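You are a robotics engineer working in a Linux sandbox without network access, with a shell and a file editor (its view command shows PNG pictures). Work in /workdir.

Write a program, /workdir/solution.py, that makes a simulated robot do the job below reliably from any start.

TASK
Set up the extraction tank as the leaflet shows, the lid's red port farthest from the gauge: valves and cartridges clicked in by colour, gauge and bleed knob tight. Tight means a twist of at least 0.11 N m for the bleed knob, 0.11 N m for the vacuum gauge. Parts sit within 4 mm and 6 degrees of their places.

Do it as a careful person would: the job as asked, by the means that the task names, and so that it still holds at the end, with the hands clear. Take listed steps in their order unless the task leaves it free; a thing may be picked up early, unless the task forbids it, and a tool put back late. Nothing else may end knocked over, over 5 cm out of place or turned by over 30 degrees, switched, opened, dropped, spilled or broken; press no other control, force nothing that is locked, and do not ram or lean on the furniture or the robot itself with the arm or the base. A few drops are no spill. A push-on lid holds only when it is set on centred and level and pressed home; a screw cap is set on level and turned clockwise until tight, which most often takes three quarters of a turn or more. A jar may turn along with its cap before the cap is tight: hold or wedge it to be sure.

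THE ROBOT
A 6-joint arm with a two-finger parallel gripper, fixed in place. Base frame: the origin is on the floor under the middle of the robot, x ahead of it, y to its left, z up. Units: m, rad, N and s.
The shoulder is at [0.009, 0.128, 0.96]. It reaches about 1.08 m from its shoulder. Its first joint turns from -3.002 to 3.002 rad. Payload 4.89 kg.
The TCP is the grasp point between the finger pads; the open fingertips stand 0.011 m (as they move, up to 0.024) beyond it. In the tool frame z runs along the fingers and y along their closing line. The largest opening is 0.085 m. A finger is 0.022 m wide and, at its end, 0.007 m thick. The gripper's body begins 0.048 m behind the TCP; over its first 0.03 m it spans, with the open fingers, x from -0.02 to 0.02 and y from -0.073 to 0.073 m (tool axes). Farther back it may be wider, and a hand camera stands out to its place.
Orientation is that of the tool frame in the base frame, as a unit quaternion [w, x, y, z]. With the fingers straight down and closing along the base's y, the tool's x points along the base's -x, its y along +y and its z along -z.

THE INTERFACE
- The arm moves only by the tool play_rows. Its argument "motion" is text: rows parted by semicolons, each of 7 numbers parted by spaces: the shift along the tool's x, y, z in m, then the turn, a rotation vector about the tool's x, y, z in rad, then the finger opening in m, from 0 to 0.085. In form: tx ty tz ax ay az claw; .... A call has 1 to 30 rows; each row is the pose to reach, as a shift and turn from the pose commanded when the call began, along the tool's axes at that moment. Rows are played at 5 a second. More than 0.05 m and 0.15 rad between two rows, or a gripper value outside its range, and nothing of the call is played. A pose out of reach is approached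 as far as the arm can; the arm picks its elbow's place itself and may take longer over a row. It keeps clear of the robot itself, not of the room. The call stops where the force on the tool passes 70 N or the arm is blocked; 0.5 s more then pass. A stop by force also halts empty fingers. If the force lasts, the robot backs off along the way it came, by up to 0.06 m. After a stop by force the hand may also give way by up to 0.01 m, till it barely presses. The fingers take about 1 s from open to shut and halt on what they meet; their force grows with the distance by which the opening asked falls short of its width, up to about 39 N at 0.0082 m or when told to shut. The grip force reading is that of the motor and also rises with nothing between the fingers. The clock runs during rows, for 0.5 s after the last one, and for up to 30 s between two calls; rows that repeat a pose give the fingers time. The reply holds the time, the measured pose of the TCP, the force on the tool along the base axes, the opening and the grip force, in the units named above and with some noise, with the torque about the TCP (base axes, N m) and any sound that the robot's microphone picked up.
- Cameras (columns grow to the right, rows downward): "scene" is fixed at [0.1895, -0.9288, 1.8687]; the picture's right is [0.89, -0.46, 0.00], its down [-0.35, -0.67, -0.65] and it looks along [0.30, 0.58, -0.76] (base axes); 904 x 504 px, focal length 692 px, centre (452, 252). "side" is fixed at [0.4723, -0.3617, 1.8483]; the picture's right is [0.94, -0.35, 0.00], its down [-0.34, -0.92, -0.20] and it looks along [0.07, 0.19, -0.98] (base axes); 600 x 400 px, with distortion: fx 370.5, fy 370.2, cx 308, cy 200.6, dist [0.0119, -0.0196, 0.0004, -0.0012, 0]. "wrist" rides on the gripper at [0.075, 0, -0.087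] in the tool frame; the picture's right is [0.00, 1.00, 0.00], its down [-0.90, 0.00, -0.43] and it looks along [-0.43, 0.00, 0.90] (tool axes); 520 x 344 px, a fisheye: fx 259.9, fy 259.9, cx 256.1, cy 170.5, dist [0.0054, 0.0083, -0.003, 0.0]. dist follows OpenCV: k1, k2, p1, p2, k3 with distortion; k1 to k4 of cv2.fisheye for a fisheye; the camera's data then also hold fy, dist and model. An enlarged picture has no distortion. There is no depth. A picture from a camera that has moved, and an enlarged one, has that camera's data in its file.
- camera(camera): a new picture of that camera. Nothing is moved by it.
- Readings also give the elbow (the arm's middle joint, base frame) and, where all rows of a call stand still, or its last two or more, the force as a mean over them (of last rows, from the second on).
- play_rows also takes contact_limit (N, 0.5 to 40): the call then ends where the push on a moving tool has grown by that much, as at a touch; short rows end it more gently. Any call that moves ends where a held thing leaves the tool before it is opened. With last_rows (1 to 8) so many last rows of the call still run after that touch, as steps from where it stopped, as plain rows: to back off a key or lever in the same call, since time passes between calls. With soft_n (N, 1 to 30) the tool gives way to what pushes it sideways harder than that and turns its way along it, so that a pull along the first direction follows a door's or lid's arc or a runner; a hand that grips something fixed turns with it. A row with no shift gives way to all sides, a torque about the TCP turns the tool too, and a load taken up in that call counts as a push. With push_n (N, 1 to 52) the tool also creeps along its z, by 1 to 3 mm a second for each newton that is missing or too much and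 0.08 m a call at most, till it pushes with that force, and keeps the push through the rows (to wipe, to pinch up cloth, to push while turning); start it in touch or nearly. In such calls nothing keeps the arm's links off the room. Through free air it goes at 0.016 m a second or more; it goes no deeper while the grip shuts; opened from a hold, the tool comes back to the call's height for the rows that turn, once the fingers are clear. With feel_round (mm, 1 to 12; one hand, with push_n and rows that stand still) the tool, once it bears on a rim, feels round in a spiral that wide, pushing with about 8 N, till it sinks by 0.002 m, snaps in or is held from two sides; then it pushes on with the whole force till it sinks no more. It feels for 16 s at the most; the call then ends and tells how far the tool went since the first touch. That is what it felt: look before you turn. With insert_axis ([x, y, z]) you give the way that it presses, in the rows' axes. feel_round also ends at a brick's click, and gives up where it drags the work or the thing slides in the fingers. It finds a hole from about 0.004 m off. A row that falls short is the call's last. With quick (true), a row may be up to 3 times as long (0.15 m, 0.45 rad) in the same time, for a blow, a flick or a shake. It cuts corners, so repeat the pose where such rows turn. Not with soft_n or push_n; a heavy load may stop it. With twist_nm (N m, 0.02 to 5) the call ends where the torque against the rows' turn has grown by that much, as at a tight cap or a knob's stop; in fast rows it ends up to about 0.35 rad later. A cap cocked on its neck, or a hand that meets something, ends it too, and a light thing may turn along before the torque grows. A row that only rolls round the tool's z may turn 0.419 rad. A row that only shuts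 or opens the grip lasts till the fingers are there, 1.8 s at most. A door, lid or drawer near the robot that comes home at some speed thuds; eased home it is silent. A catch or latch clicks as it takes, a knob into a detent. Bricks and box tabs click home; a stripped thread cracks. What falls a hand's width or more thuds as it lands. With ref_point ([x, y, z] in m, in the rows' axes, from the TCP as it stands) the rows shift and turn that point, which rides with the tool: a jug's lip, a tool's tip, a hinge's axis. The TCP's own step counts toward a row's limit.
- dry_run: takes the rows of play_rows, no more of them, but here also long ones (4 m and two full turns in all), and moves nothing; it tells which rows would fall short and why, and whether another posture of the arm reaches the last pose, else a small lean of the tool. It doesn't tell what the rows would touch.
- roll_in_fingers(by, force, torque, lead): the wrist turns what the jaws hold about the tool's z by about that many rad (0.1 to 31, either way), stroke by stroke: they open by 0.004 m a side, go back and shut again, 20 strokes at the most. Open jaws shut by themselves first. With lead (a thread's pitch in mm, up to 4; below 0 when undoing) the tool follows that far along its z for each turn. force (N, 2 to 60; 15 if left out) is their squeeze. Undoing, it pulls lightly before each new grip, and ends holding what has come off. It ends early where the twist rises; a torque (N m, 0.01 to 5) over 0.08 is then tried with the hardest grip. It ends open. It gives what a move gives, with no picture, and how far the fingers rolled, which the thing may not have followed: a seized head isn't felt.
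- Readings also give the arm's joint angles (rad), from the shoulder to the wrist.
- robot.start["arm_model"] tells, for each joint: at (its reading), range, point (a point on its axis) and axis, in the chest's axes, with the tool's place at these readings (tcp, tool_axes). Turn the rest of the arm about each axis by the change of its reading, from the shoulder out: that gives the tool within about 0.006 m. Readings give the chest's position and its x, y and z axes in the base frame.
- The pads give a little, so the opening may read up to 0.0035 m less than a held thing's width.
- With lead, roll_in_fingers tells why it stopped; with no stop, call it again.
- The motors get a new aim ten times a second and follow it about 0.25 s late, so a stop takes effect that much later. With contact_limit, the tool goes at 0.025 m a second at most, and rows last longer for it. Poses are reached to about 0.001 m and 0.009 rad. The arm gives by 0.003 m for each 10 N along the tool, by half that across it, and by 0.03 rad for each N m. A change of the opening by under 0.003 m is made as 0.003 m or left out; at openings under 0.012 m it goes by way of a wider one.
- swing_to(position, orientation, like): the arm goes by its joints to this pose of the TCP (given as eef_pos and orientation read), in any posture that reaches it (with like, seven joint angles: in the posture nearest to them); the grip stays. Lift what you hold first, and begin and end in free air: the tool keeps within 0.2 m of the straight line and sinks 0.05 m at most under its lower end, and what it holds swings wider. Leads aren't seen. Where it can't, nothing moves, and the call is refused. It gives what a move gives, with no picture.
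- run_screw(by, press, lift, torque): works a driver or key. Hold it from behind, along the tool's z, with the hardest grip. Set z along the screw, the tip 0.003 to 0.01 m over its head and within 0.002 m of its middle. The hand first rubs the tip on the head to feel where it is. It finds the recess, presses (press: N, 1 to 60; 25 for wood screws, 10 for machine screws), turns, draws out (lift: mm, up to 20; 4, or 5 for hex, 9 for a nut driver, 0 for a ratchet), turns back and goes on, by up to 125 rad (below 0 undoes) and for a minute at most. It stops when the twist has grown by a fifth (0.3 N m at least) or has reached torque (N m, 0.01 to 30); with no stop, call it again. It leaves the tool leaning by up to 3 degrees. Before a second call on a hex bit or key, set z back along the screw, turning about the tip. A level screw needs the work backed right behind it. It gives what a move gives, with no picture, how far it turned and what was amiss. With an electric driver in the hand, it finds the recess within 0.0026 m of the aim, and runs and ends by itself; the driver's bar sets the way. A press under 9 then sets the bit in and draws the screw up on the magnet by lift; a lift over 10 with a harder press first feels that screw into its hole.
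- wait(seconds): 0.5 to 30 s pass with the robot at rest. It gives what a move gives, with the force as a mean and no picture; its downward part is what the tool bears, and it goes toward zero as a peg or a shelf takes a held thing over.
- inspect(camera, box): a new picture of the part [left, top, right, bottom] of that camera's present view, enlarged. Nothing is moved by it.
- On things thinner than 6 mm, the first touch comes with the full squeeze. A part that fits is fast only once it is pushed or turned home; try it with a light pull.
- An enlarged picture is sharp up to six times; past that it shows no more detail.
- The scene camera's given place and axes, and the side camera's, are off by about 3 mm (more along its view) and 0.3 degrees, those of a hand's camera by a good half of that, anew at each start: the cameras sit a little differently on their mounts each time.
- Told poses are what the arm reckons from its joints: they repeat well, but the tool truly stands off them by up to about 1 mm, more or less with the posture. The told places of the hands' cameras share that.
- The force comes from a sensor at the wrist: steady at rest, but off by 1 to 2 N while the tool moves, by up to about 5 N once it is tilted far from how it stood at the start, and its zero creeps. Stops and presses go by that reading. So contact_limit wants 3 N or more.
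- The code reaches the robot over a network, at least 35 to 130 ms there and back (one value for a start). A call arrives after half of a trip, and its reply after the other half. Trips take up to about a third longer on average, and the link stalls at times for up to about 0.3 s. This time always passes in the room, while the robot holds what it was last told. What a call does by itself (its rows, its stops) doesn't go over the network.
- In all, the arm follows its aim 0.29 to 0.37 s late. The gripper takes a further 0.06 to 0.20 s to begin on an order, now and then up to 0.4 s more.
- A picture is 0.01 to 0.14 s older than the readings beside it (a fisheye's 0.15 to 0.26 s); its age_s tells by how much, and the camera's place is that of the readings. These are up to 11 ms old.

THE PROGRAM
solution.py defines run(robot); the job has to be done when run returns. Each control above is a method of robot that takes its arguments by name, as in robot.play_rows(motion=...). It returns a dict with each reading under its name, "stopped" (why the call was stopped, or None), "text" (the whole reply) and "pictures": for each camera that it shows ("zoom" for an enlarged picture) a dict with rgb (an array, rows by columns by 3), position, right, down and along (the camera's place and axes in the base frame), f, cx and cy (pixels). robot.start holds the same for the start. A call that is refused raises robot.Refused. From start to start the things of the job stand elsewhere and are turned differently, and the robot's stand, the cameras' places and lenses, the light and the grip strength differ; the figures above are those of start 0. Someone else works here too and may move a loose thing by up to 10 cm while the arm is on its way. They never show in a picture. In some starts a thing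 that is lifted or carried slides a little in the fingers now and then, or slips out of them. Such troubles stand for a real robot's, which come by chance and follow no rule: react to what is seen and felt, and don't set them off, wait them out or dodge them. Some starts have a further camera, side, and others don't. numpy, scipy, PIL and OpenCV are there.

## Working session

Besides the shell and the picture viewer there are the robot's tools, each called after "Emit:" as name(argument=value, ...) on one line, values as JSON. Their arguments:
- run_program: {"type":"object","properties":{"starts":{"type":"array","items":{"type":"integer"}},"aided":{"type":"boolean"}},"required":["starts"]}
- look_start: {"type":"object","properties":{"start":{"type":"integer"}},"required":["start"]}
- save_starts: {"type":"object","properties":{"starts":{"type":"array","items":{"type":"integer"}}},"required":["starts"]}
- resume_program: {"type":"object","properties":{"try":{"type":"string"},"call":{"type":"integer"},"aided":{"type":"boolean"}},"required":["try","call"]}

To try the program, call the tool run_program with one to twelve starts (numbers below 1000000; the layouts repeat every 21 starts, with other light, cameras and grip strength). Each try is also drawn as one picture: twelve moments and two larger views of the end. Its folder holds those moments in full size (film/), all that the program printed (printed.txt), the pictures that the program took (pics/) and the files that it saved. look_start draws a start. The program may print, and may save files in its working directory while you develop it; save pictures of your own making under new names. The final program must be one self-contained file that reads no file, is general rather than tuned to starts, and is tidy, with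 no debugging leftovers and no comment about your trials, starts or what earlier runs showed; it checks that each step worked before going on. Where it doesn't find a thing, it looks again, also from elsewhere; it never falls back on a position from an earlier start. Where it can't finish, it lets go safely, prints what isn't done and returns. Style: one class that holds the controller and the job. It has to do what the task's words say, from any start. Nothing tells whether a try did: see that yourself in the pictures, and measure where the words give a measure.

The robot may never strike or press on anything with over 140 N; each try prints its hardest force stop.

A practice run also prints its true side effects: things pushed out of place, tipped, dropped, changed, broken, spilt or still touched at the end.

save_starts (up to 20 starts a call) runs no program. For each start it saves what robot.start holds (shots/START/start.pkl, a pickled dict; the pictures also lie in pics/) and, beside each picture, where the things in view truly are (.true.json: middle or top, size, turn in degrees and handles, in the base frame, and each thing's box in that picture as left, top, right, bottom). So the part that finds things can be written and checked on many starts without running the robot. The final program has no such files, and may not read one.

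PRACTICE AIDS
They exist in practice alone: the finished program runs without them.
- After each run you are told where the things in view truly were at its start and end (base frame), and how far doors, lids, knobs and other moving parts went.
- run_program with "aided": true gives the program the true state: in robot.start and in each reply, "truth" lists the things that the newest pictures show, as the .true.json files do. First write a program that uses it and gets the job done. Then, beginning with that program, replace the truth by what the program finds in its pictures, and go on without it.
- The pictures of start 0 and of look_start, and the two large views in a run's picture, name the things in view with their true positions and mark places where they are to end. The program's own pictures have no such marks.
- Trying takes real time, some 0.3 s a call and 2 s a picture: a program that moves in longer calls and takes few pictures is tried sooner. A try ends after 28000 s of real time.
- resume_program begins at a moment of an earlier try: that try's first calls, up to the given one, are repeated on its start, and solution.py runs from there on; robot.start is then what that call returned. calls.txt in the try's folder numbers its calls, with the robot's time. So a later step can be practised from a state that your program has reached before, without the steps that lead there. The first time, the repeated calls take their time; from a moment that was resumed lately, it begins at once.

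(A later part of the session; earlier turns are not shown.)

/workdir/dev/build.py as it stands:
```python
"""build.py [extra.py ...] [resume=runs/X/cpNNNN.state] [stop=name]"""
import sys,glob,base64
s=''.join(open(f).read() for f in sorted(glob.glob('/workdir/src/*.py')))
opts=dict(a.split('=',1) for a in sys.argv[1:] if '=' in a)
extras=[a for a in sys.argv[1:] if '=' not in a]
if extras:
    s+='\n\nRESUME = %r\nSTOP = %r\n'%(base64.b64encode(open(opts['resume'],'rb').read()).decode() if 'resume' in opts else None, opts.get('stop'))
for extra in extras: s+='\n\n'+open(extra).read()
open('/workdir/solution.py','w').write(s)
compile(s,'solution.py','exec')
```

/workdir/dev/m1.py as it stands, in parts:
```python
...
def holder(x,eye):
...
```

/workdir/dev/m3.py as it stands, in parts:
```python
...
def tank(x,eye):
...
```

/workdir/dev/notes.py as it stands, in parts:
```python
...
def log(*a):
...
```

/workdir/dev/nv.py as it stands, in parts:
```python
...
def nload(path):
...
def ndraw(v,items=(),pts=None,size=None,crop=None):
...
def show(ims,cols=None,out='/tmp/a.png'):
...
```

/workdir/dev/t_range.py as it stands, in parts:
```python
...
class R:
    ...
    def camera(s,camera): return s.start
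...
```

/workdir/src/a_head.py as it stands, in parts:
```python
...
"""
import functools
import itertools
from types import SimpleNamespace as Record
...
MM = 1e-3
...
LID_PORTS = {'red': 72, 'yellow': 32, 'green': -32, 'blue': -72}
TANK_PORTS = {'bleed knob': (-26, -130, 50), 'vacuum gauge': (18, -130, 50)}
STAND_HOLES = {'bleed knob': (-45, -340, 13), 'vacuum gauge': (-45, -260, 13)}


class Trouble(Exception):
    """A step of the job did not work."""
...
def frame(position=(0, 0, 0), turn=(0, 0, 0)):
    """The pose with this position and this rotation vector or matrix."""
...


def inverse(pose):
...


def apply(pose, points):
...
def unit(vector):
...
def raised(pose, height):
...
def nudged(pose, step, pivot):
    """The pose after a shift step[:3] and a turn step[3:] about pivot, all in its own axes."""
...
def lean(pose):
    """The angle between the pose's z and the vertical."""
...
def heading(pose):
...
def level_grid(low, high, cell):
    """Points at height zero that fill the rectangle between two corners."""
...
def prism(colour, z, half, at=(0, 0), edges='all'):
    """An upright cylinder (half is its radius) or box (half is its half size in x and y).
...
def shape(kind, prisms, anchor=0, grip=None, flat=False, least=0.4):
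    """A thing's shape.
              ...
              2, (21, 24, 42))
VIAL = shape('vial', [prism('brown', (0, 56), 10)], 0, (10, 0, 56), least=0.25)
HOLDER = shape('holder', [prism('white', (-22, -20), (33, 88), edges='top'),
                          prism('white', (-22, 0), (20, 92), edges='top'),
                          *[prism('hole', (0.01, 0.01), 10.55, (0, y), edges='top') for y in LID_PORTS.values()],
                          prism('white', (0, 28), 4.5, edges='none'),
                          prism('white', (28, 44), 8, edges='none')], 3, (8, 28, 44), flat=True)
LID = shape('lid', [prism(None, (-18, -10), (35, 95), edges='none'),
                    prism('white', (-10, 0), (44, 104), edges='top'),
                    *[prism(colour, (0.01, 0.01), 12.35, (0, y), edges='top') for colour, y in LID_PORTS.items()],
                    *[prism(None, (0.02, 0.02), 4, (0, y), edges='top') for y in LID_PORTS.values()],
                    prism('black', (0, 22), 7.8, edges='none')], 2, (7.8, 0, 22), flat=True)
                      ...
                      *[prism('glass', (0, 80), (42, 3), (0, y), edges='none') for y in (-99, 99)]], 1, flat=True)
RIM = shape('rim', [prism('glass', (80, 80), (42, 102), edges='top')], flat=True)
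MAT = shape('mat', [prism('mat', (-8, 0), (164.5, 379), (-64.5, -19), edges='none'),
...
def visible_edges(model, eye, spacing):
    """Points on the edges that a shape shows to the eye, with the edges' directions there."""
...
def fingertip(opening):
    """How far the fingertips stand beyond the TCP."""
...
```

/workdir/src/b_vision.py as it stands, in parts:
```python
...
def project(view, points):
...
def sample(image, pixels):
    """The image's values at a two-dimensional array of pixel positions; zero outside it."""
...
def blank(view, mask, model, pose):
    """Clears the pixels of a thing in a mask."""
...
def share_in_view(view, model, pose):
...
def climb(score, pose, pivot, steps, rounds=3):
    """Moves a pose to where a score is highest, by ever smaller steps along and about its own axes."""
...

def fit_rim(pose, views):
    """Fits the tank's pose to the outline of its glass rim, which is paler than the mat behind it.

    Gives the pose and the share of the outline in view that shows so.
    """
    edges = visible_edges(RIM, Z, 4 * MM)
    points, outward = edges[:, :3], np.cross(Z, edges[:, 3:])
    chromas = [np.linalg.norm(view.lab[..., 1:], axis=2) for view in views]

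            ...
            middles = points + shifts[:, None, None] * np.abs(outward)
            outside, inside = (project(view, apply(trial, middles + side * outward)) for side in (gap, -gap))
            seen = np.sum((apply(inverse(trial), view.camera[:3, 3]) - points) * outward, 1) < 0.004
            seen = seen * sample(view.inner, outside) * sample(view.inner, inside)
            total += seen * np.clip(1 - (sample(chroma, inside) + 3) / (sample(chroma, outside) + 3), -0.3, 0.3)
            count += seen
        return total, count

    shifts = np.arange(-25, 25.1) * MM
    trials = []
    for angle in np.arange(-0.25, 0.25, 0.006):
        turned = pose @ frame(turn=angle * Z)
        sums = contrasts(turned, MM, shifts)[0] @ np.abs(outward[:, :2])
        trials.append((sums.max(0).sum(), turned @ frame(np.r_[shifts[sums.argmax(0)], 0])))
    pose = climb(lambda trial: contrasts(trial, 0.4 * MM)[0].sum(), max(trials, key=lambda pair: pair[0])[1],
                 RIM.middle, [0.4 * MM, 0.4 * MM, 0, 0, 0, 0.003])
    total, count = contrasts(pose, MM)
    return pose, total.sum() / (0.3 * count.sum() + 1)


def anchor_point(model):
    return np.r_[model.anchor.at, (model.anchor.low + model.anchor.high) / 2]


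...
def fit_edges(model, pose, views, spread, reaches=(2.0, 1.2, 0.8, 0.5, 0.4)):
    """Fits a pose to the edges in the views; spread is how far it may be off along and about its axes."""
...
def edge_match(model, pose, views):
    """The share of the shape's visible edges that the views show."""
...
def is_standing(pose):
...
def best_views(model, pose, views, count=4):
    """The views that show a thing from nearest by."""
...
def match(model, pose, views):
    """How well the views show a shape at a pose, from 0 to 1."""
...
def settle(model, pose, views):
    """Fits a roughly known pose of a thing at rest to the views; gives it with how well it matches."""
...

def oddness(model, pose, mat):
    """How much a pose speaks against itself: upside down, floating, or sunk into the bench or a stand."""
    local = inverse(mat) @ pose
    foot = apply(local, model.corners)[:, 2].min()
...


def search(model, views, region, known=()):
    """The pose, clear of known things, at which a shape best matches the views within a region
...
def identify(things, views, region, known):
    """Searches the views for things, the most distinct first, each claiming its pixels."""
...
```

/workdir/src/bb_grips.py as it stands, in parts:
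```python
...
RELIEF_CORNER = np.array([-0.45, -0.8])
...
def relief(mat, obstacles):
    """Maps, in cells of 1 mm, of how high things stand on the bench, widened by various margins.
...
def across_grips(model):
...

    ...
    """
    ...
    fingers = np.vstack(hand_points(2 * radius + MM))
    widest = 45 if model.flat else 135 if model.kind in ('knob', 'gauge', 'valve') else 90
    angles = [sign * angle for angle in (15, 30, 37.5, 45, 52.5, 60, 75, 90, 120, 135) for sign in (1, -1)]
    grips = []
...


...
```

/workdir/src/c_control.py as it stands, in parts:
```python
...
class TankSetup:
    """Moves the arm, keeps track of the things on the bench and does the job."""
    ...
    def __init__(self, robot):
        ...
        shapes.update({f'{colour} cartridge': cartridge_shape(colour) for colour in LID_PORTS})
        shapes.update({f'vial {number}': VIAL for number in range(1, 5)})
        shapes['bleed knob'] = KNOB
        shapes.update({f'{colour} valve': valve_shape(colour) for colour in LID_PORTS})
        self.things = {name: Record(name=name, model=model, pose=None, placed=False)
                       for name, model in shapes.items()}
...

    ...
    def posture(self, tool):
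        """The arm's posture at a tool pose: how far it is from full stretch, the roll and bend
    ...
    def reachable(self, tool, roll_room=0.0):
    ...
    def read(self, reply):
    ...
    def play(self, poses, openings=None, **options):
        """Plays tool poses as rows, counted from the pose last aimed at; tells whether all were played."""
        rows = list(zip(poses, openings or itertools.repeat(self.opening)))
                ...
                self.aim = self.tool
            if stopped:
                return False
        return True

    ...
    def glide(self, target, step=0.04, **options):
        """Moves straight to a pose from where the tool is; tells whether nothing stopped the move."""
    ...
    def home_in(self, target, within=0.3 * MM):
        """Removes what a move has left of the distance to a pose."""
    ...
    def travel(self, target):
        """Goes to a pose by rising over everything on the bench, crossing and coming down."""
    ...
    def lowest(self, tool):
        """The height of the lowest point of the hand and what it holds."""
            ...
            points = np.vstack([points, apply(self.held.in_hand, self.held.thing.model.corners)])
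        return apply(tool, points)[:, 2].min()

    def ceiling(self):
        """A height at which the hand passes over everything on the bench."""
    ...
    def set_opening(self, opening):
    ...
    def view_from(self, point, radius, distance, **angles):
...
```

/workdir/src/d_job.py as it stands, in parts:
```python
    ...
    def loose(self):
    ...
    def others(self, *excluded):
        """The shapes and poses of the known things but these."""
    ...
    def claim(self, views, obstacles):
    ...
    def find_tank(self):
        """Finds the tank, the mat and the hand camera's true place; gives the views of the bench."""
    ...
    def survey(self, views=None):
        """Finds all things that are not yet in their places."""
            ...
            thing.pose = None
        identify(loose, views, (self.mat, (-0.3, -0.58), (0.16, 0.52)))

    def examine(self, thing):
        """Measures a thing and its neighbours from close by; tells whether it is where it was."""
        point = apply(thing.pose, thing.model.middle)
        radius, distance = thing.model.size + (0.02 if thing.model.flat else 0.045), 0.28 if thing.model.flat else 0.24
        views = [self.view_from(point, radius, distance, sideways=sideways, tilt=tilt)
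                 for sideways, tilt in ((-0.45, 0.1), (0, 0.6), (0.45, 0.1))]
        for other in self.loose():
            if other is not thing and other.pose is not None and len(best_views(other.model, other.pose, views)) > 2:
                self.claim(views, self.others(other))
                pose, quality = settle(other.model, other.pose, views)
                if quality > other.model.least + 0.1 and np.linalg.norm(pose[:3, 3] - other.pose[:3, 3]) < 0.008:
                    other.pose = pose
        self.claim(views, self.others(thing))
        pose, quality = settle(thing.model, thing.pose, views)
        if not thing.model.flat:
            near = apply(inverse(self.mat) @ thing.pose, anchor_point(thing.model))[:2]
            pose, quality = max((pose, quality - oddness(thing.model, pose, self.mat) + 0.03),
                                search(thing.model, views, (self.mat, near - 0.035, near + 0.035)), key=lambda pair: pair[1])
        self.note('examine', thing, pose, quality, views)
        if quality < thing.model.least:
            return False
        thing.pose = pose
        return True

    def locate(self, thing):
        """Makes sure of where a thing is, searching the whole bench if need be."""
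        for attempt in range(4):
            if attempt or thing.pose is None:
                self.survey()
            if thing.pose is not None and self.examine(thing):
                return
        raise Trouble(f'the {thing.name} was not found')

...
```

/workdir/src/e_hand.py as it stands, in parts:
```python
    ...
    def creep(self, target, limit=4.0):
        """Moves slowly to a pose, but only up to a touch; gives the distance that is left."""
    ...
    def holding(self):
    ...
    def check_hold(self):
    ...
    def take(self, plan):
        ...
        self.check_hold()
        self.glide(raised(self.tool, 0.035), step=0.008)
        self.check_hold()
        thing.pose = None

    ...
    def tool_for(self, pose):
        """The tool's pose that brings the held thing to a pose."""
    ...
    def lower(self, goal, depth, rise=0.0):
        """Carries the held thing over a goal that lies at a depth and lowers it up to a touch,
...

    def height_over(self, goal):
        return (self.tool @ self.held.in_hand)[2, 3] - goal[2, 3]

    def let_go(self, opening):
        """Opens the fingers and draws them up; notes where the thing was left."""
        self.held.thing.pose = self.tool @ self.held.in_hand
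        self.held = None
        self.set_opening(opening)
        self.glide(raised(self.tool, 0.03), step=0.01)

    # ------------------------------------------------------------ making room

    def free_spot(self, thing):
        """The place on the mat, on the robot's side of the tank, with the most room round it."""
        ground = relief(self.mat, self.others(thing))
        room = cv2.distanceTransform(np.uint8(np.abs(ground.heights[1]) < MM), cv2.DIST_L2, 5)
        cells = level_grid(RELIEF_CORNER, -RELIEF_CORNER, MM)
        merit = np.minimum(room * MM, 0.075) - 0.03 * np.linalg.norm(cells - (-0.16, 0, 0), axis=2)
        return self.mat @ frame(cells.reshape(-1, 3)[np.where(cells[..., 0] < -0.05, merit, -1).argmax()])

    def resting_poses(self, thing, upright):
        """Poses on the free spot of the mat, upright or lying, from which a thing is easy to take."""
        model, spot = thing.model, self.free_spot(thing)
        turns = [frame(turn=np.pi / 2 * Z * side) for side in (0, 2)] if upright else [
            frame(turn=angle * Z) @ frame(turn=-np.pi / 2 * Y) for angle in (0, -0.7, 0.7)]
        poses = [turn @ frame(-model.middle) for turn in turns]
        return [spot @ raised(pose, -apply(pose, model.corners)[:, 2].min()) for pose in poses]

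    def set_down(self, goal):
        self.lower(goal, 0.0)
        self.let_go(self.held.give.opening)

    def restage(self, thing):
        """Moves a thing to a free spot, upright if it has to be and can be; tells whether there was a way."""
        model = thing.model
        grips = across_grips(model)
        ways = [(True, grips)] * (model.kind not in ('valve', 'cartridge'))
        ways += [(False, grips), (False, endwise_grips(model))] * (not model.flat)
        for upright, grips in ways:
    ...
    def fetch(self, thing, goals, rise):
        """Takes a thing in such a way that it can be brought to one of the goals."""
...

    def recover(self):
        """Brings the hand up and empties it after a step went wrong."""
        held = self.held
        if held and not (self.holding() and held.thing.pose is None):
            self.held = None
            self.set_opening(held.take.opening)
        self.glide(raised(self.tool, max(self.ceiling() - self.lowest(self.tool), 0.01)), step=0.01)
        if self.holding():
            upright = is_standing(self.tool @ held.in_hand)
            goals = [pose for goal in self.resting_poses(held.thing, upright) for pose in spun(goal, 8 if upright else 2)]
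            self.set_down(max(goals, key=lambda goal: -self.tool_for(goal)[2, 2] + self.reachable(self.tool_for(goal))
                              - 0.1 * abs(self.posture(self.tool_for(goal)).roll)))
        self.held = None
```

```bash
cd /workdir && python3 - <<'E'
p='src/a_head.py'; s=open(p).read()
s=s.replace("""VIAL = shape('vial', [prism('brown', (0, 56), 10)], 0, (10, 0, 56), least=0.25)
""","""VIAL = shape('vial', [prism('brown', (0, 56), 10)], 0, (10, 0, 56), least=0.25)
VIAL_MOUTH = shape('mouth', [prism(None, (56, 56), 8.7, edges='top')])
""")
open(p,'w').write(s)

p='src/b_vision.py'; s=open(p).read()
s=s.replace('''def oddness(''','''def mouth_up(pose, views):
    """A vial's pose, or else the vial end for end, whichever puts its mouth where the views show a lip."""
    def evidence(trial):
        facing = [view for view in views if unit(apply(inverse(trial), view.camera[:3, 3]) - VIAL_MOUTH.middle)[2] > 0.4]
        return edge_match(VIAL_MOUTH, trial, facing) - 0.35 if facing else 0.0

    log('mouth', [round(evidence(p), 2) for p in (pose, nudged(pose, np.r_[0, 0, 0, np.pi * X], VIAL.middle))])
    return max(pose, nudged(pose, np.r_[0, 0, 0, np.pi * X], VIAL.middle), key=evidence)


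def oddness(''')
s=s.replace("def fit_rim(pose, views):","def fit_rim(pose, views, reach):")
s=s.replace("shifts = np.arange(-25, 25.1) * MM","shifts = np.arange(-reach, reach, MM)")
s=s.replace("np.arange(-0.25, 0.25, 0.006)","np.arange(-6 * reach, 6 * reach, 0.006)")
open(p,'w').write(s)

p='src/bb_grips.py'; s=open(p).read()
s=s.replace("widest = 45 if model.flat else 135 if model.kind in ('knob', 'gauge', 'valve') else 90","widest = 45 if model.flat else 135")
open(p,'w').write(s)

p='src/c_control.py'; s=open(p).read()
s=s.replace("        return apply(tool, points)[:, 2].min()","        return min(apply(tool, points)[:, 2].min(), self.posture(tool).joints[:, 2].min() - 0.06)")
open(p,'w').write(s)

p='src/d_job.py'; s=open(p).read()
s=s.replace("""        identify(loose, views, (self.mat, (-0.3, -0.58), (0.16, 0.52)))
""","""        regions = [(self.mat, (-0.3, -0.58), (0.16, 0.52))]
        regions += [(raised(self.tank.pose, height), (-0.06, -0.16), (0.06, 0.12)) for height in (0.035, 0.088)]
        for region in regions:
            identify([thing for thing in loose if thing.pose is None], views, region, self.others())
        self.note('survey ' + ', '.join(thing.name for thing in loose if thing.pose is None))
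""")
old=s[s.index("    def examine(self"):s.index("    def locate(self")]
new='''    def examine(self, thing):
        """Measures a thing and its neighbours from close by; tells whether it is where it was."""
        model = thing.model
        point = apply(thing.pose, model.middle)
        radius, distance = model.size + (0.02 if model.flat else 0.045), 0.28 if model.flat else 0.24
        angles = [(-0.45, 0.1), (0, 0.6), (0.45, 0.1)]
        if model.kind == 'vial' and not is_standing(thing.pose):
            outward = self.posture(frame(point, np.pi * Y)).outward
            axis = thing.pose[:3, 2] * np.sign(thing.pose[:3, 2] @ outward)
            angles.append((0.7 * axis @ np.cross(Z, outward), 0.9 * axis @ outward))
        views = [self.view_from(point, radius, distance, sideways=sideways, tilt=tilt) for sideways, tilt in angles]
        for other in self.loose():
            if other is not thing and other.pose is not None and len(best_views(other.model, other.pose, views)) > 2:
                self.claim(views, self.others(other))
                pose, quality = settle(other.model, other.pose, views)
                if quality > other.model.least + 0.1 and np.linalg.norm(pose[:3, 3] - other.pose[:3, 3]) < 0.008:
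                    other.pose = pose
        self.claim(views, self.others(thing))
        pose, quality = settle(model, thing.pose, views)
        if not model.flat:
            ground = raised(self.mat, max(apply(pose, model.corners)[:, 2].min() - self.mat[2, 3] - 0.015, 0))
            near = apply(inverse(ground), point)[:2]
            pose, quality = max((pose, quality - oddness(model, pose, ground) + 0.03),
                                search(model, views, (ground, near - 0.035, near + 0.035), self.others(thing)),
                                key=lambda pair: pair[1])
        self.note('examine', thing, pose, quality, views)
        if quality < model.least:
            return False
        thing.pose = mouth_up(pose, views) if model.kind == 'vial' else pose
        return True

'''
s=s.replace(old,new)
open(p,'w').write(s)

p='src/e_hand.py'; s=open(p).read()
old=s[s.index("    def height_over"):s.index("    def let_go")]
new='''    def height_over(self, goal):
        return (self.tool @ self.held.in_hand)[2, 3] - goal[2, 3]

    def push(self, force, **options):
        """Pushes straight down with a force."""
        self.play([self.aim] * 8, push_n=force, insert_axis=[round(-value, 4) for value in self.tool[2, :3]], **options)
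        self.note('push', None)

    def insert(self, goal, depth, rise=0.0):
        """Lowers the held thing into an opening of some depth, feeling for it if it lands on the rim."""
        height = self.lower(goal, depth, rise)
        if abs(height - depth) < 3 * MM:
            self.push(6, feel_round=4)
            self.check_hold()
            height = self.height_over(goal)
            self.note('felt %.1f' % (1e3 * height), self.held.thing)
        return height

'''
s=s.replace(old,new)
old=s[s.index("    def free_spot"):s.index("    def set_down")]
new='''    def resting_poses(self, thing, upright):
        """Poses, upright or lying, in which a thing has the most room on the robot's side of the mat."""
        model = thing.model
        ground = relief(self.mat, self.others(thing))
        room = MM * cv2.distanceTransform(np.uint8(np.abs(ground.heights[1]) < MM), cv2.DIST_L2, 5)
        places = level_grid((-0.2, -0.36), (-0.06, 0.34), 0.005).reshape(-1, 1, 3)
        turns = [frame(turn=angle * Z) for angle in (0, np.pi)] if upright else [
            frame(turn=angle * Z) @ frame(turn=-np.pi / 2 * Y) for angle in (0, -0.7, 0.7)]
        poses = []
        for pose in (turn @ frame(-model.middle) for turn in turns):
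            corners = apply(pose, model.corners)
            cells = np.int32(((places + corners)[..., :2] - RELIEF_CORNER) / MM)
            merit = np.minimum(room[cells[..., 0], cells[..., 1]].min(1), 0.06)
            merit -= 0.03 * np.linalg.norm(places[:, 0] - (-0.15, 0, 0), axis=1)
            poses.append(self.mat @ frame(places[merit.argmax(), 0] - corners[:, 2].min() * Z) @ pose)
        return poses

'''
s=s.replace(old,new)
old=s[s.index("    def recover"):]
new='''    def recover(self):
        """Brings the hand up and empties it after a step went wrong."""
        held = self.held
        if self.holding() and held.thing.pose is None and self.creep(raised(self.tool, 0.02), 8) < 0.005:
            upright = is_standing(self.tool @ held.in_hand)
            spins = [0] if held.thing.model.flat else np.linspace(0, 2 * np.pi, 24, endpoint=False)
            goals = [goal @ frame(turn=spin * Z) for goal in self.resting_poses(held.thing, upright) for spin in spins]
            goal = min(goals, key=lambda goal: self.tool_for(goal)[2, 2] - self.reachable(self.tool_for(goal))
                       + 0.05 * abs(self.posture(self.tool_for(goal)).roll))
            with contextlib.suppress(Trouble):
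                self.set_down(goal)
        if self.held:
            self.held = None
            self.set_opening(held.give.opening)
        self.glide(raised(self.tool, max(self.ceiling() - self.lowest(self.tool), 0.01)), step=0.01)
'''
s=s.replace(old,new)
open(p,'w').write(s)
p='src/a_head.py'; s=open(p).read()
s=s.replace("import functools\n","import contextlib\nimport functools\n"); open(p,'w').write(s)
E
cat > src/f_steps.py <<'E'

    # ------------------------------------------------------------ checking the tank

    def seat_of(self, thing):
        """The pose in which a thing is to end."""
        kind, first_word = thing.model.kind, thing.name.split()[0]
        if kind in ('knob', 'gauge'):
            return self.tank.pose @ frame(np.array(TANK_PORTS[thing.name]) * MM - 0.01 * Z)
        if kind in ('holder', 'lid'):
            return self.tank.pose @ frame((0.03 if kind == 'holder' else 0.09) * Z)
        if kind == 'vial':
            return self.holder.pose @ frame((0, VIAL_HOLES[thing.name] * MM, -0.02))
        return self.lid.pose @ frame((0, LID_PORTS[first_word] * MM, -0.02 if kind == 'valve' else 0.007))

    def look_down(self, radius=0.085, distance=0.22):
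        """Pictures of both halves of the tank from above."""
        halves = [apply(self.tank.pose, (0, y, 0.085)) for y in (-0.07, 0.07)]
        halves.sort(key=lambda point: np.linalg.norm(point - self.tool[:3, 3]))
        return [self.view_from(point, radius, distance) for point in halves]

    def mask(self, views, kinds):
        """Copies of the views, without the things of these kinds that are in their places."""
        copies = [Record(**{**vars(view), 'inner': view.inner.copy(), 'unclaimed': view.clear.copy()}) for view in views]
        for view, thing in itertools.product(copies, self.things.values()):
            if thing.placed and thing.model.kind in kinds:
                blank(view, view.inner, thing.model, thing.pose)
                blank(view, view.unclaimed, thing.model, thing.pose)
        return copies

    def follow_tank(self):
        """Measures the tank anew, with all that sits on it, as it may have slid; gives the views."""
        for radius, distance, reach in ((0.085, 0.22, 0.025), (0.2, 0.36, 0.11), (0.085, 0.22, 0.025)):
            views = self.look_down(radius, distance)
            base = self.lid if self.lid.placed else self.tank
            if base is self.lid:
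                pose, quality = settle(LID, base.pose, self.mask(views, ('valve', 'cartridge')))
                pose = frame(np.r_[pose[:2, 3], base.pose[2, 3]], heading(pose) * Z)
            else:
                pose, quality = fit_rim(base.pose, self.mask(views, ('knob', 'gauge')), reach)
            self.note('follow', Record(name=base.name, model=LID if base is self.lid else RIM), pose, quality, views, base.pose)
            if quality > 0.4:
                shift = pose @ inverse(base.pose)
                for thing in self.things.values():
                    if thing.placed:
                        thing.pose = shift @ thing.pose
                if reach < 0.1:
                    return views
        raise Trouble('the tank is no longer where it was')

    def confirm(self, thing, views):
        """Makes sure that the views show a thing in its place; if not, it counts as loose again."""
        model, seat = thing.model, self.seat_of(thing)
        above = {'holder': ('vial',), 'lid': ('valve', 'cartridge')}.get(model.kind, ())
        views = [view for view in self.mask(views, above) if share_in_view(view, model, seat) > 0.3]
        if model.flat:
            pose, quality = settle(model, thing.pose, views)
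        else:
            pose = fit_edges(model, seat, views, [0.001, 0.001, 0.001, 0.02, 0.02, 1e-4], (1.5, 1, 0.6))
            quality = match(model, pose, views)
        self.note('confirm', thing, pose, quality, views, seat)
        error = np.abs(apply(inverse(seat), pose[:3, 3]))
        thing.placed = quality > model.least and error.max() < 4 * MM and lean(pose) < (0.03 if model.flat else 0.08)
        thing.pose = pose if model.flat or not thing.placed else seat
        if not thing.placed:
            raise Trouble(f'the {thing.name} does not sit in its place')

    # ------------------------------------------------------------ the steps of the leaflet

    def screwing_hand(self, thing):
        """How far the fingers may turn to either side at a port, and the tool's pose by that angle
        and by the height that the thread has yet to go."""
        is_gauge = thing.model.kind == 'gauge'
        grip = frame((0.032 if is_gauge else 0.015) * Z, np.pi * Y) @ frame(-fingertip(2 * thing.model.grip[0]) * Z)
        middle = min((self.seat_of(thing) @ frame(turn=side * np.pi / 2 * Z) @ grip for side in (1, -1)),
                     key=lambda tool: abs(self.posture(tool).roll))
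        return 0.42 if is_gauge else 0.7, lambda angle, height: raised(middle, max(height, 0)) @ frame(turn=angle * Z)

    def start_thread(self, thing):
        """Sets the knob or the gauge on its port and turns it until the thread holds it."""
        seat = self.seat_of(thing)
        swing, tool_at = self.screwing_hand(thing)
        lowest_foot = 0.03 if thing.model.kind == 'gauge' else 0.012
        plan = self.fetch(thing, [seat], lambda grip: 0.0 if grip.angle == 0 and grip.foot > lowest_foot else None)
        height = self.lower(frame(seat[:3, 3], heading(tool_at(-swing, 0) @ plan.in_hand) * Z), 0.01)
        for _ in range(3):
            if not 0.001 < height < 0.014:
                break
            start = self.aim
            stroke = [start @ frame(share * 2 * swing * THREAD_LEAD * Z, share * 2 * swing * Z)
                      for share in np.linspace(0, 1, 12)]
            self.play(stroke, twist_nm=0.1)
            pulls = []
            for lift in (0.001, 0.002, -0.003):
                self.play([raised(self.aim, lift)] * 4)
                pulls.append(self.force[2])
            self.note(f'pulls {pulls}', thing)
            if pulls[2] - pulls[1] > 3:
                thing.placed = True
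                self.let_go(plan.grip.width + 0.007)
                thing.pose = raised(seat, height - 2 * swing * THREAD_LEAD)
                return
            self.glide(raised(start, 0.002))
            self.push(6, feel_round=3)
            height = self.height_over(seat)
        raise Trouble(f'the thread of the {thing.name} did not take')

    def tighten(self, thing):
        """Screws the knob or the gauge down, stroke by stroke, until the wrist feels it tight."""
        swing, tool_at = self.screwing_hand(thing)
        wide = 2 * thing.model.grip[0] + 0.007
        height = thing.pose[2, 3] - self.seat_of(thing)[2, 3]
        angles = np.linspace(-swing, swing, int(2 * swing / 0.135) + 2)
        self.opening = wide
        self.travel(tool_at(swing, height + 0.02))
        self.home_in(tool_at(swing, height + 0.02))
        if self.creep(tool_at(swing, height)) > 2.5 * MM:
            raise Trouble(f'the fingers met something at the {thing.name}')
        angle, idle, twists = swing, [], []
        for _ in range(80):
            back = [tool_at(step, height) for step in (angle, *angles[angles <= angle][::-1], -swing, -swing)]
            if not self.play(back, [wide] * (len(back) - 2) + [0.0] * 2) or abs(self.width + 0.007 - wide) > 0.004:
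                raise Trouble(f'the fingers did not find the {thing.name} on its port')
            idle.append(self.reply['torque'][2])
            angle = swing
            if not self.play([tool_at(step, height - (step + swing) * THREAD_LEAD) for step in angles], twist_nm=0.07):
                angle = heading(inverse(tool_at(0, 0)) @ self.tool)
                twists = twists[-1:]
                while angle < swing + 0.05 and not self.is_tight(twists):
                    angle += 0.02
                    self.play([tool_at(angle, height - (angle + swing) * THREAD_LEAD)] * 2)
                    twists.append(self.reply['torque'][2] - np.mean(idle[-10:]))
                self.note(f'twists {np.round(twists, 2)} h {height * 1e3:.1f} n {len(idle)}', thing)
            height -= (angle + swing) * THREAD_LEAD
            if self.is_tight(twists) or height < -0.005:
                break
        self.set_opening(wide)
        self.glide(raised(self.tool, 0.03), step=0.01)
        thing.pose = raised(self.seat_of(thing), max(height, 0))
        if not self.is_tight(twists) or height > 0.003:
            raise Trouble(f'the {thing.name} did not come tight')
        self.confirm(thing, self.follow_tank())

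    @staticmethod
    def is_tight(twists):
        return len(twists) > 0 and (twists[-1] > 2 * TIGHT or len(twists) > 2 and np.mean(twists[-3:]) > 1.35 * TIGHT)

    def set_in(self, thing):
        """Lowers the holder, a vial or the lid into its place."""
        seat, kind = self.seat_of(thing), thing.model.kind
        goals = [seat, seat @ frame(turn=np.pi * Z)] if kind == 'holder' else [seat]
        plan = self.fetch(thing, goals, lambda grip: 0.0 if abs(grip.angle) < 0.3 else None)
        if abs(self.insert(plan.goal, {'holder': 0.072, 'vial': 0.02, 'lid': 0.008}[kind])) > 2.8 * MM:
            raise Trouble(f'the {thing.name} did not go into its place')
        self.let_go(plan.give.opening)
        thing.placed = True
        views = self.follow_tank()
        if kind == 'vial':
            self.confirm(self.holder, views)
        self.confirm(thing, views)

    def plug_in(self, thing):
        """Sets a valve into its port of the lid, or a cartridge into its valve."""
        stem = thing.model.prisms[0].high

        def rise(grip):
            needed = max(stem + 0.0015 - grip.foot, 0.0)
            return needed if needed <= (0.01 if thing.model.kind == 'valve' else 0) else None

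        plan = self.fetch(thing, [self.seat_of(thing)], rise)
        if self.insert(plan.goal, stem, plan.rise) > stem - 3 * MM:
            raise Trouble(f'the {thing.name} did not go into its place')
        self.let_go(plan.give.opening)
        thing.placed = True

    def press_home(self, thing):
        """Presses a valve or a cartridge with the shut fingertips until it clicks."""
        seat = self.seat_of(thing)
        top = apply(seat, thing.model.corners[:, 2].max() * Z)
        tool = frame(top + fingertip(0.0) * Z, self.mat[:3, :3] @ frame(turn=np.pi * Y)[:3, :3])
        self.opening = 0.0
        self.travel(raised(tool, 0.02))
        self.home_in(raised(tool, 0.02))
        self.creep(raised(tool, -0.003))
        self.note('press touch %.1f' % (1e3 * (self.tool[2, 3] - tool[2, 3])), thing)
        for force in (8, 16, 24, 32, 40, 50):
            self.push(force)
            self.note('press %d %.1f' % (force, 1e3 * (self.tool[2, 3] - tool[2, 3])), thing)
        self.glide(raised(self.tool, 0.04), step=0.01)
        thing.pose = seat
        self.confirm(thing, self.follow_tank())

    def attempt(self, place, thing, fasten):
        """Puts a thing in its place and fastens it, trying again if that goes wrong."""
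        for number in range(6):
            try:
                if number:
                    self.recover()
                    views = self.follow_tank()
                    if thing.placed and not fasten:
                        self.confirm(thing, views)
                if not thing.placed:
                    place(thing)
                if fasten:
                    fasten(thing)
                thing.done = True
                return
            except (Trouble, self.robot.Refused) as trouble:
                self.note(f'TROUBLE {trouble}')
        raise Trouble(f'the {thing.name} could not be put in its place')

    def work(self):
        if self.mat is None:
            self.survey(self.find_tank())
        steps = [(self.start_thread, name, self.tighten) for name in TANK_PORTS]
        steps += [(self.set_in, name, None) for name in ('vial holder', *VIAL_HOLES, 'lid')]
        steps += [(self.plug_in, f'{colour} {kind}', self.press_home)
                  for kind in ('valve', 'cartridge') for colour in LID_PORTS]
        for place, name, fasten in steps:
            if not self.things[name].done:
                self.attempt(place, self.things[name], fasten)


def run(robot):
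    TankSetup(robot).work()
E
python3 - <<'E'
p='/workdir/src/a_head.py'; s=open(p).read()
s=s.replace("""STAND_HOLES = {'bleed knob': (-45, -340, 13), 'vacuum gauge': (-45, -260, 13)}
""","""VIAL_HOLES = {'vial 1': 72, 'vial 2': 32, 'vial 3': -32, 'vial 4': -72}
THREAD_LEAD = 1.5 * MM / (2 * np.pi)
TIGHT = 0.11
""").replace("edges='top') for y in LID_PORTS.values()],\n                          prism('white', (0, 28)","edges='top') for y in VIAL_HOLES.values()],\n                          prism('white', (0, 28)")
open(p,'w').write(s)
p='/workdir/src/c_control.py'; s=open(p).read()
s=s.replace("shapes.update({f'vial {number}': VIAL for number in range(1, 5)})","shapes.update(dict.fromkeys(VIAL_HOLES, VIAL))").replace("pose=None, placed=False)","pose=None, placed=False, done=False)")
open(p,'w').write(s)
E
python3 dev/build.py dev/notes.py
```

```text
(no output)
```

Emit:
run_program(starts=[0], aided=true)

```text
start 0: the program crashed; ended at 548 s after 294 calls; force stops 4, the hardest at 82 N; side effects: none; picture: runs/020_start0/film.png
truly, at the start (base frame, m): vial holder middle [0.582, 0.186, 0.781], turned -97.0 degrees; collecting vial middle [0.724, -0.32, 0.776], turned 90.0 degrees; collecting vial middle [0.616, -0.221, 0.776], turned 28.0 degrees; collecting vial middle [0.687, -0.315, 0.776], turned -139.0 degrees; collecting vial middle [0.565, -0.505, 0.776], turned 5.0 degrees; tank lid middle [0.767, 0.1, 0.776], turned -90.0 degrees; red flow valve middle [0.648, 0.058, 0.756], turned -120.0 degrees; red cartridge middle [0.701, -0.423, 0.757], turned 72.0 degrees; yellow flow valve middle [0.706, 0.165, 0.756], turned 77.0 degrees; yellow cartridge middle [0.69, -0.544, 0.757], turned -172.0 degrees; green flow valve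 middle [0.634, -0.006, 0.756], turned 4.0 degrees; green cartridge middle [0.717, -0.357, 0.757], turned 105.0 degrees; blue flow valve middle [0.677, 0.126, 0.768], turned -90.0 degrees; blue cartridge middle [0.667, -0.464, 0.788], turned -90.0 degrees; bleed knob middle [0.742, -0.586, 0.753], turned 162.0 degrees; vacuum gauge middle [0.774, -0.428, 0.769], turned -36.0 degrees
truly, at the end (base frame, m): vial holder middle [0.586, 0.264, 0.781], turned -98.0 degrees; collecting vial middle [0.72, -0.244, 0.776], turned 89.0 degrees; collecting vial middle [0.614, -0.144, 0.776], turned 27.0 degrees; collecting vial middle [0.683, -0.239, 0.776], turned -140.0 degrees; collecting vial middle [0.559, -0.427, 0.776], turned 4.0 degrees; tank lid middle [0.772, 0.195, 0.776], turned -96.0 degrees; red flow valve middle [0.647, 0.136, 0.757], turned 153.0 degrees; red cartridge middle [0.697, -0.347, 0.757], turned -10.0 degrees; yellow flow valve middle [0.707, 0.243, 0.757], turned 159.0 degrees; yellow cartridge middle [0.679, -0.623, 0.749], turned 74.0 degrees; green flow valve middle [0.634, 0.098, 0.757], turned 84.0 degrees; green cartridge middle [0.715, -0.281, 0.757], turned 24.0 degrees; blue flow valve middle [0.68, 0.202, 0.768], turned -91.0 degrees; blue cartridge middle [0.661, -0.387, 0.788], turned -91.0 degrees; bleed knob middle [0.644, -0.143, 0.801], turned -131.0 degrees; vacuum gauge middle [0.769, -0.353, 0.769], turned -37.0 degrees
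Traceback (most recent call last):
  File "solution.py", line 1538, in run
    TankSetup(robot).work()
    ~~~~~~~~~~~~~~~~~~~~~^^
  File "solution.py", line 1534, in work
    self.attempt(place, self.things[name], fasten)
    ~~~~~~~~~~~~^^^^^^^^^^^^^^^^^^^^^^^^^^^^^^^^^^
  File "solution.py", line 1626, in _new_attempt
    return _attempt(self, step, thing, *a)
  File "solution.py", line 1523, in attempt
    raise Trouble(f'the {thing.name} could not be put in its place')
<run_path>.Trouble: the bleed knob could not be put in its place
```

```bash
cd /workdir; cat > dev/lg.sh <<'E'
#!/bin/bash
# lg.sh run [grep -v pattern]
sed -E 's/ tcp \[[^]]*\]//; s/ T \[[^]]*\]//; s/in row [0-9]+: the force on the tool changed by as much.*/touch/; s/  +/ /g; s/\[ /[/g' /workdir/runs/$1*/log.txt | grep -Ev "${2:-^$}" | cut -c1-${W:-200}
E
chmod +x dev/lg.sh; dev/lg.sh 020 "late|closed|checkpoint| push " | head -130
```

```text
[70|55] survey w 85.3 F [0.6 -0.8 -1.2] 
[108|64] examine bleed knob at [742.4 -586.2 754.2] tilt 0.0 q 0.63 | err [0.4 -0.2 1.2] tilt 0 (1)
[108|64] plan angle=0 firm=4.4 foot=15.1 rise=0.0 merit=10.8 open=39.6 bleed knob w 85.3 F [0.8 -0.5 -0.6] 
[128|77] in hand bleed knob at [767.8 -280.2 825.7] tilt 0.7 q 0.92 moved [0.8 0.4 -1.5] [-0.2 0.1 -0. ] | err [1.8 -0.2 -0.3] tilt 1 (3)
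[133|82] lowered 8.8 bleed knob w 22.0 F [-0.1 0.2 -0.4] touch
[140|86] pulls [np.float64(-3.03), np.float64(-7.62), np.float64(-3.73)] bleed knob w 22.0 F [0.5 2. -3.7] 
[371|158] twists [0.06 0.06 0.1 0.1 0.1 0.1 0.12 0.12 0.12 0.16 0.16 0.16] h 0.1 n 26 bleed knob w 21.6 F [-0.7 0.3 2.5] 
[382|166] follow tank at [793.4 -162.3 828.4] tilt 0.0 q 0.87 moved [0.6 -12. 0. ] [-0. -0. -0.1] (4)
[382|166] confirm bleed knob at [767.6 -292.7 801.5] tilt 0.1 q 0.05 moved [0.4 -0.5 0.1] [0.1 0.1 0. ] | err [1.6 -12.7 0.5] tilt 0 (5)
[382|166] TROUBLE the bleed knob does not sit in its place w 28.4 F [-0.4 -0.9 -0.3] 
[389|173] follow tank at [793.2 -165.1 828.4] tilt 0.0 q 0.85 moved [-0.2 -2.8 0. ] [-0. -0. -0.1] (6)
[398|182] examine bleed knob at [766.9 -279.8 801.9] tilt 0.0 q 0.87 | err [0.9 0.2 0.9] tilt 0 (7)
[398|182] restage upright=True angle=-0.2617993877991494 bleed knob w 28.4 F [-0.5 -0.9 -0.3] 
[432|194] in hand bleed knob at [641.7 -142.3 790. ] tilt 0.6 q 0.64 moved [-0.7 0.2 -1.7] [-0.1 0.4 -0. ] | err [0.7 -0.3 -11. ] tilt 0 (9)
 call 195 play_rows: stopped in row 1: the force on the tool passed its limit at 82 N (the readings are from after the stop); the commanded pose is now the measured one
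 call 196 play_rows: stopped in row 1: the force on the tool passed its limit at 70 N (the readings are from after the stop); the commanded pose is now the measured one
 call 197 play_rows: stopped in row 1: the force on the tool passed its limit at 74 N (the readings are from after the stop); the commanded pose is now the measured one
 call 198 play_rows: stopped in row 1: the force on the tool passed its limit at 70 N (the readings are from after the stop); the commanded pose is now the measured one
[438|199] lowered 27.5 bleed knob w 21.2 F [-1. -0.1 -6.4] touch
[450|210] examine bleed knob at [645. -143.2 801.9] tilt 0.0 q 0.65 | err [1. -0.2 0.9] tilt 0 (10)
[450|210] plan angle=0 firm=4.4 foot=15.1 rise=0.0 merit=10.8 open=39.6 bleed knob w 32.0 F [-0.2 -0.1 -0. ] stops so far: 4, the hardest at 82 N
[460|218] TROUBLE the fingers met something beside the bleed knob w 40.0 F [0.2 -0.8 -1. ] touch
[468|225] follow tank at [770.8 -139.9 828.4] tilt 0.0 q 0.08 moved [-22.5 25.1 0. ] [-0. -0. -4.5] (12)
[475|231] follow tank at [889.8 -268.6 828.4] tilt 0.0 q 0.10 moved [97. -103.1 0. ] [-0. -0. -6.] (13)
[483|237] follow tank at [770.8 -141.7 828.4] tilt 0.0 q 0.09 moved [-22.5 23.3 0. ] [-0. -0. -4.4] (14)
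[483|237] TROUBLE the tank is no longer where it was w 40.0 F [-0.2 -0.4 -0.6] stops so far: 4, the hardest at 82 N
[490|244] follow tank at [770.9 -137.8 828.4] tilt 0.0 q 0.11 moved [-22.3 27.2 0. ] [-0. -0. -4.4] (15)
[496|250] follow tank at [888.9 -269. 828.4] tilt 0.0 q 0.11 moved [96.1 -103.5 0. ] [-0. -0. -6.2] (16)
[504|256] follow tank at [771.1 -141.7 828.4] tilt 0.0 q 0.09 moved [-22.2 23.3 0. ] [-0. -0. -4.4] (17)
[504|256] TROUBLE the tank is no longer where it was w 40.0 F [-0.3 -1.6 -0.6] stops so far: 4, the hardest at 82 N
[512|263] follow tank at [771.6 -140.4 828.4] tilt 0.0 q 0.10 moved [-21.7 24.6 0. ] [-0. -0. -4.] (18)
[518|269] follow tank at [861.1 -255.6 828.4] tilt 0.0 q 0.35 moved [68.2 -90.2 0. ] [-0. -0. -2.6] (19)
[526|275] follow tank at [771.3 -139.6 828.4] tilt 0.0 q 0.10 moved [-22. 25.5 0. ] [-0. -0. -4.3] (20)
[526|275] TROUBLE the tank is no longer where it was w 40.0 F [-0.2 -0.3 -0.7] stops so far: 4, the hardest at 82 N
[533|282] follow tank at [771. -137.8 828.4] tilt 0.0 q 0.09 moved [-22.2 27.2 0. ] [-0. -0. -4.5] (21)
[540|288] follow tank at [889.1 -266.5 828.4] tilt 0.0 q 0.13 moved [96.2 -101. 0. ] [-0. -0. -6.4] (22)
[548|294] follow tank at [772.5 -140. 828.4] tilt 0.0 q 0.11 moved [-20.8 25. 0. ] [-0. -0. -2.8] (23)
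[548|294] TROUBLE the tank is no longer where it was w 40.0 F [-0.4 -0.6 -0.3] stops so far: 4, the hardest at 82 N
```

```bash
cd /workdir && cat > /tmp/t.py <<'E'
exec(open('/workdir/dev/nv.py').read())
d=nload('020:4')
show([ndraw(v,[(RIM,d.before)],apply(d.pose,visible_edges(RIM,Z,.004)[:,:3]),600) for v in d.views])
E
python3 /tmp/t.py
```

```text
(no output)
```

View /tmp/a.png

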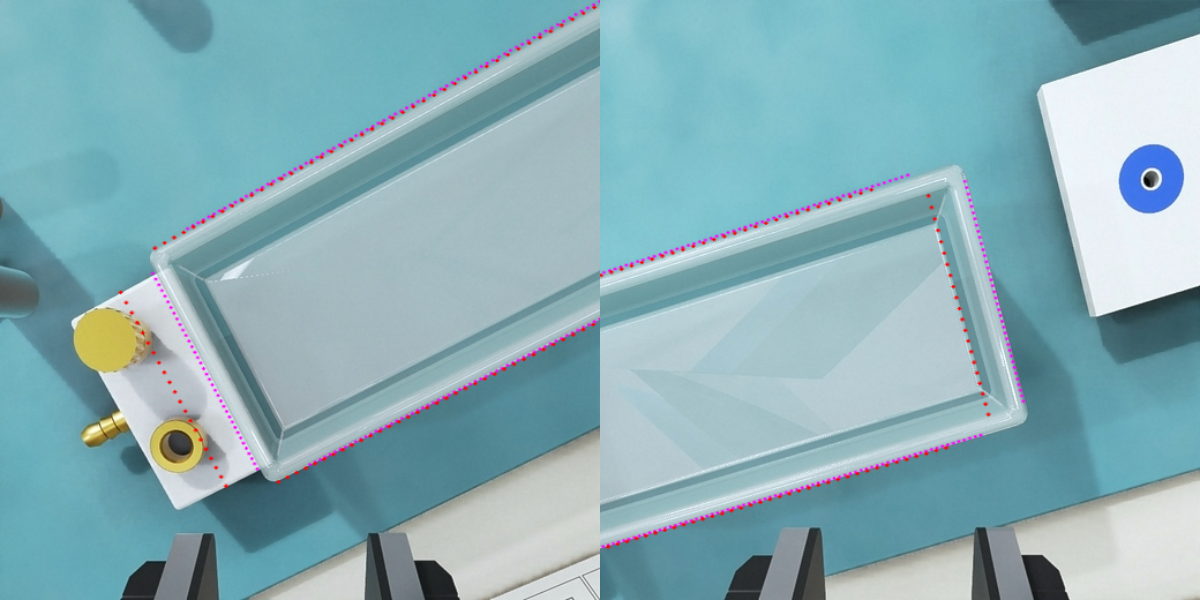

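```bash
cd /workdir && python3 - <<'E'
p='src/a_head.py'; s=open(p).read()
s=s.replace("""RIM = shape('rim', [prism('glass', (80, 80), (42, 102), edges='top')], flat=True)""",
"""RIM = shape('rim', [prism('glass', (80, 80), (42, 102), edges='top'),
                    prism('glass', (37, 37), (42, 22), (0, -124), edges='top')], flat=True)""")
open(p,'w').write(s)
p='src/b_vision.py'; s=open(p).read()
old=s[s.index("def fit_rim("):s.index("def anchor_point")]
new='''def fit_rim(pose, views, reach):
    """Fits the tank's pose to the outline of its glass rim and block, which are paler than the mat.

    Gives the pose and the share of the outline in view that shows so.
    """
    edges = visible_edges(RIM, Z, 3 * MM)
    edges = edges[np.abs(edges[:, 1] + RIM.anchor.half[1]) > MM]
    points, outward = edges[:, :3], np.cross(Z, edges[:, 3:])
    chromas = [np.linalg.norm(view.lab[..., 1:], axis=2) + 3 for view in views]

    def contrasts(trial, gaps, shifts=np.zeros(1)):
        """How much paler it is inside than outside each point, shifted across its edge, and how often it is seen."""
        total = count = 0
        middles = points + shifts[:, None, None] * np.abs(outward)
        for (view, chroma), gap in itertools.product(zip(views, chromas), gaps):
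            outside, inside = (project(view, apply(trial, middles + side * MM * outward)) for side in (gap, -gap))
            seen = np.sum((apply(inverse(trial), view.camera[:3, 3]) - points) * outward, 1) < 0.004
            seen = seen * sample(view.inner, outside) * sample(view.inner, inside)
            total += seen * np.clip(1 - sample(chroma, inside) / (sample(chroma, outside) + 1e-6), -0.3, 0.3)
            count += seen
        return total, count

    shifts = np.arange(-reach, reach, MM)
    trials = []
    for angle in np.arange(-6 * reach, 6 * reach, 0.008):
        turned = pose @ frame(turn=angle * Z)
        sums = contrasts(turned, (1, 2.5, 4.5), shifts)[0] @ np.abs(outward[:, :2])
        trials.append((sums.max(0).sum(), turned @ frame(np.r_[shifts[sums.argmax(0)], 0])))
    pose = climb(lambda trial: contrasts(trial, (0.3, 0.6))[0].sum(), max(trials, key=lambda pair: pair[0])[1],
                 RIM.middle, [0.5 * MM, 0.5 * MM, 0, 0, 0, 0.004], 4)
    total, count = contrasts(pose, (1,))
    return pose, total.sum() / (0.3 * count.sum() + 1)


'''
s=s.replace(old,new)
open(p,'w').write(s)

p='src/c_control.py'; s=open(p).read()
s=s.replace('''        """Plays tool poses as rows, counted from the pose last aimed at; tells whether all were played."""''',
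'''        """Plays tool poses as rows, counted from the pose last aimed at.

        Tells whether all were played; a stop that none of the options asks for is a trouble.
        """''')
s=s.replace("""            if stopped:
                return False
""","""            if stopped and not options:
                raise Trouble(f'the arm {stopped}')
            if stopped:
                return False
""")
open(p,'w').write(s)

p='src/e_hand.py'; s=open(p).read()
s=s.replace("""        self.glide(raised(self.tool, 0.035), step=0.008)
        self.check_hold()
""","""        if self.creep(raised(self.tool, 0.025), 10) > 5 * MM:
            raise Trouble(f'the {thing.name} did not come up')
        self.check_hold()
""")
open(p,'w').write(s)

p='src/f_steps.py'; s=open(p).read()
old=s[s.index("            start = self.aim\n"):s.index("                thing.placed = True\n                self.let_go(plan.grip.width")]
new='''            start, slack = self.aim, self.force[2]
            self.play([start @ frame(share * 2 * swing * THREAD_LEAD * Z, share * 2 * swing * Z)
                       for share in np.linspace(0, 1, 12)], twist_nm=0.1)
            self.play([raised(self.aim, 0.002)] * 6)
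            pull = slack - self.force[2]
            self.play([raised(self.aim, -0.002)])
            self.note(f'pull {pull:.1f}', thing)
            if pull > 2.5:
'''
s=s.replace(old,new)
s=s.replace("""            raise Trouble(f'the {thing.name} did not come tight')
        self.confirm(thing, self.follow_tank())
""","""            raise Trouble(f'the {thing.name} did not come tight')
        self.follow_tank()
""")
s=s.replace("if not self.play(back, [wide] * (len(back) - 2) + [0.0] * 2) or abs(self.width + 0.007 - wide) > 0.004:","self.play(back, [wide] * (len(back) - 2) + [0.0] * 2)\n            if abs(self.width + 0.007 - wide) > 0.004:")
open(p,'w').write(s)
E
cat > /tmp/t.py <<'E'
exec(open('/workdir/dev/nv.py').read())
import time
for k in ('019:7','020:4','020:6'):
  d=nload(k); b=d.tank if k!='020:6' else nload('020:4').before
  for dx,dy,dyaw in ((0,0,0),(10,5,0),(-10,-8,.05),(0,15,.1)):
    t=time.time(); p,q=fit_rim(b@frame((dx*MM,dy*MM,0),dyaw*Z),d.views,.025); r=inverse(b)@p
    print(k,r[:3,3]*1e3,round(np.degrees(heading(r)),2),round(q,2),(apply(r,(0,-.13,0))-(0,-.13,0))*1e3,round(time.time()-t,1))
E
python3 /tmp/t.py
```

```text
019:7 [ 3.57  1.46 -0.  ] -1.63 0.78 [-0.13  1.51 -0.  ] 0.5
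019:7 [3.6 1.5 0. ] -1.6 0.78 [-0.04  1.55  0.  ] 0.4
019:7 [3.66 1.37 0.  ] -1.66 0.78 [-0.1   1.43  0.  ] 0.4
019:7 [ 3.65  1.4  -0.  ] -1.66 0.78 [-0.12  1.46 -0.  ] 0.4
020:4 [0.52 0.43 0.  ] -0.23 0.93 [0.   0.44 0.  ] 0.3
020:4 [0.55 0.43 0.  ] -0.23 0.93 [0.03 0.43 0.  ] 0.3
020:4 [0.53 0.4  0.  ] -0.23 0.93 [0.01 0.4  0.  ] 0.3
020:4 [0.51 0.37 0.  ] -0.23 0.93 [-0.01  0.37  0.  ] 0.3
020:6 [ 0.37  0.37 -0.  ] -0.32 0.93 [-0.35  0.37 -0.  ] 0.2
020:6 [ 0.4   0.37 -0.  ] -0.32 0.93 [-0.32  0.37 -0.  ] 0.3
020:6 [ 0.38  0.33 -0.  ] -0.32 0.93 [-0.34  0.34 -0.  ] 0.2
020:6 [ 0.43  0.37 -0.  ] -0.34 0.93 [-0.35  0.38 -0.  ] 0.3
```

```bash
cd /workdir && python3 dev/build.py dev/notes.py resume=runs/020_start0/cp0055.state
```

```text
(no output)
```

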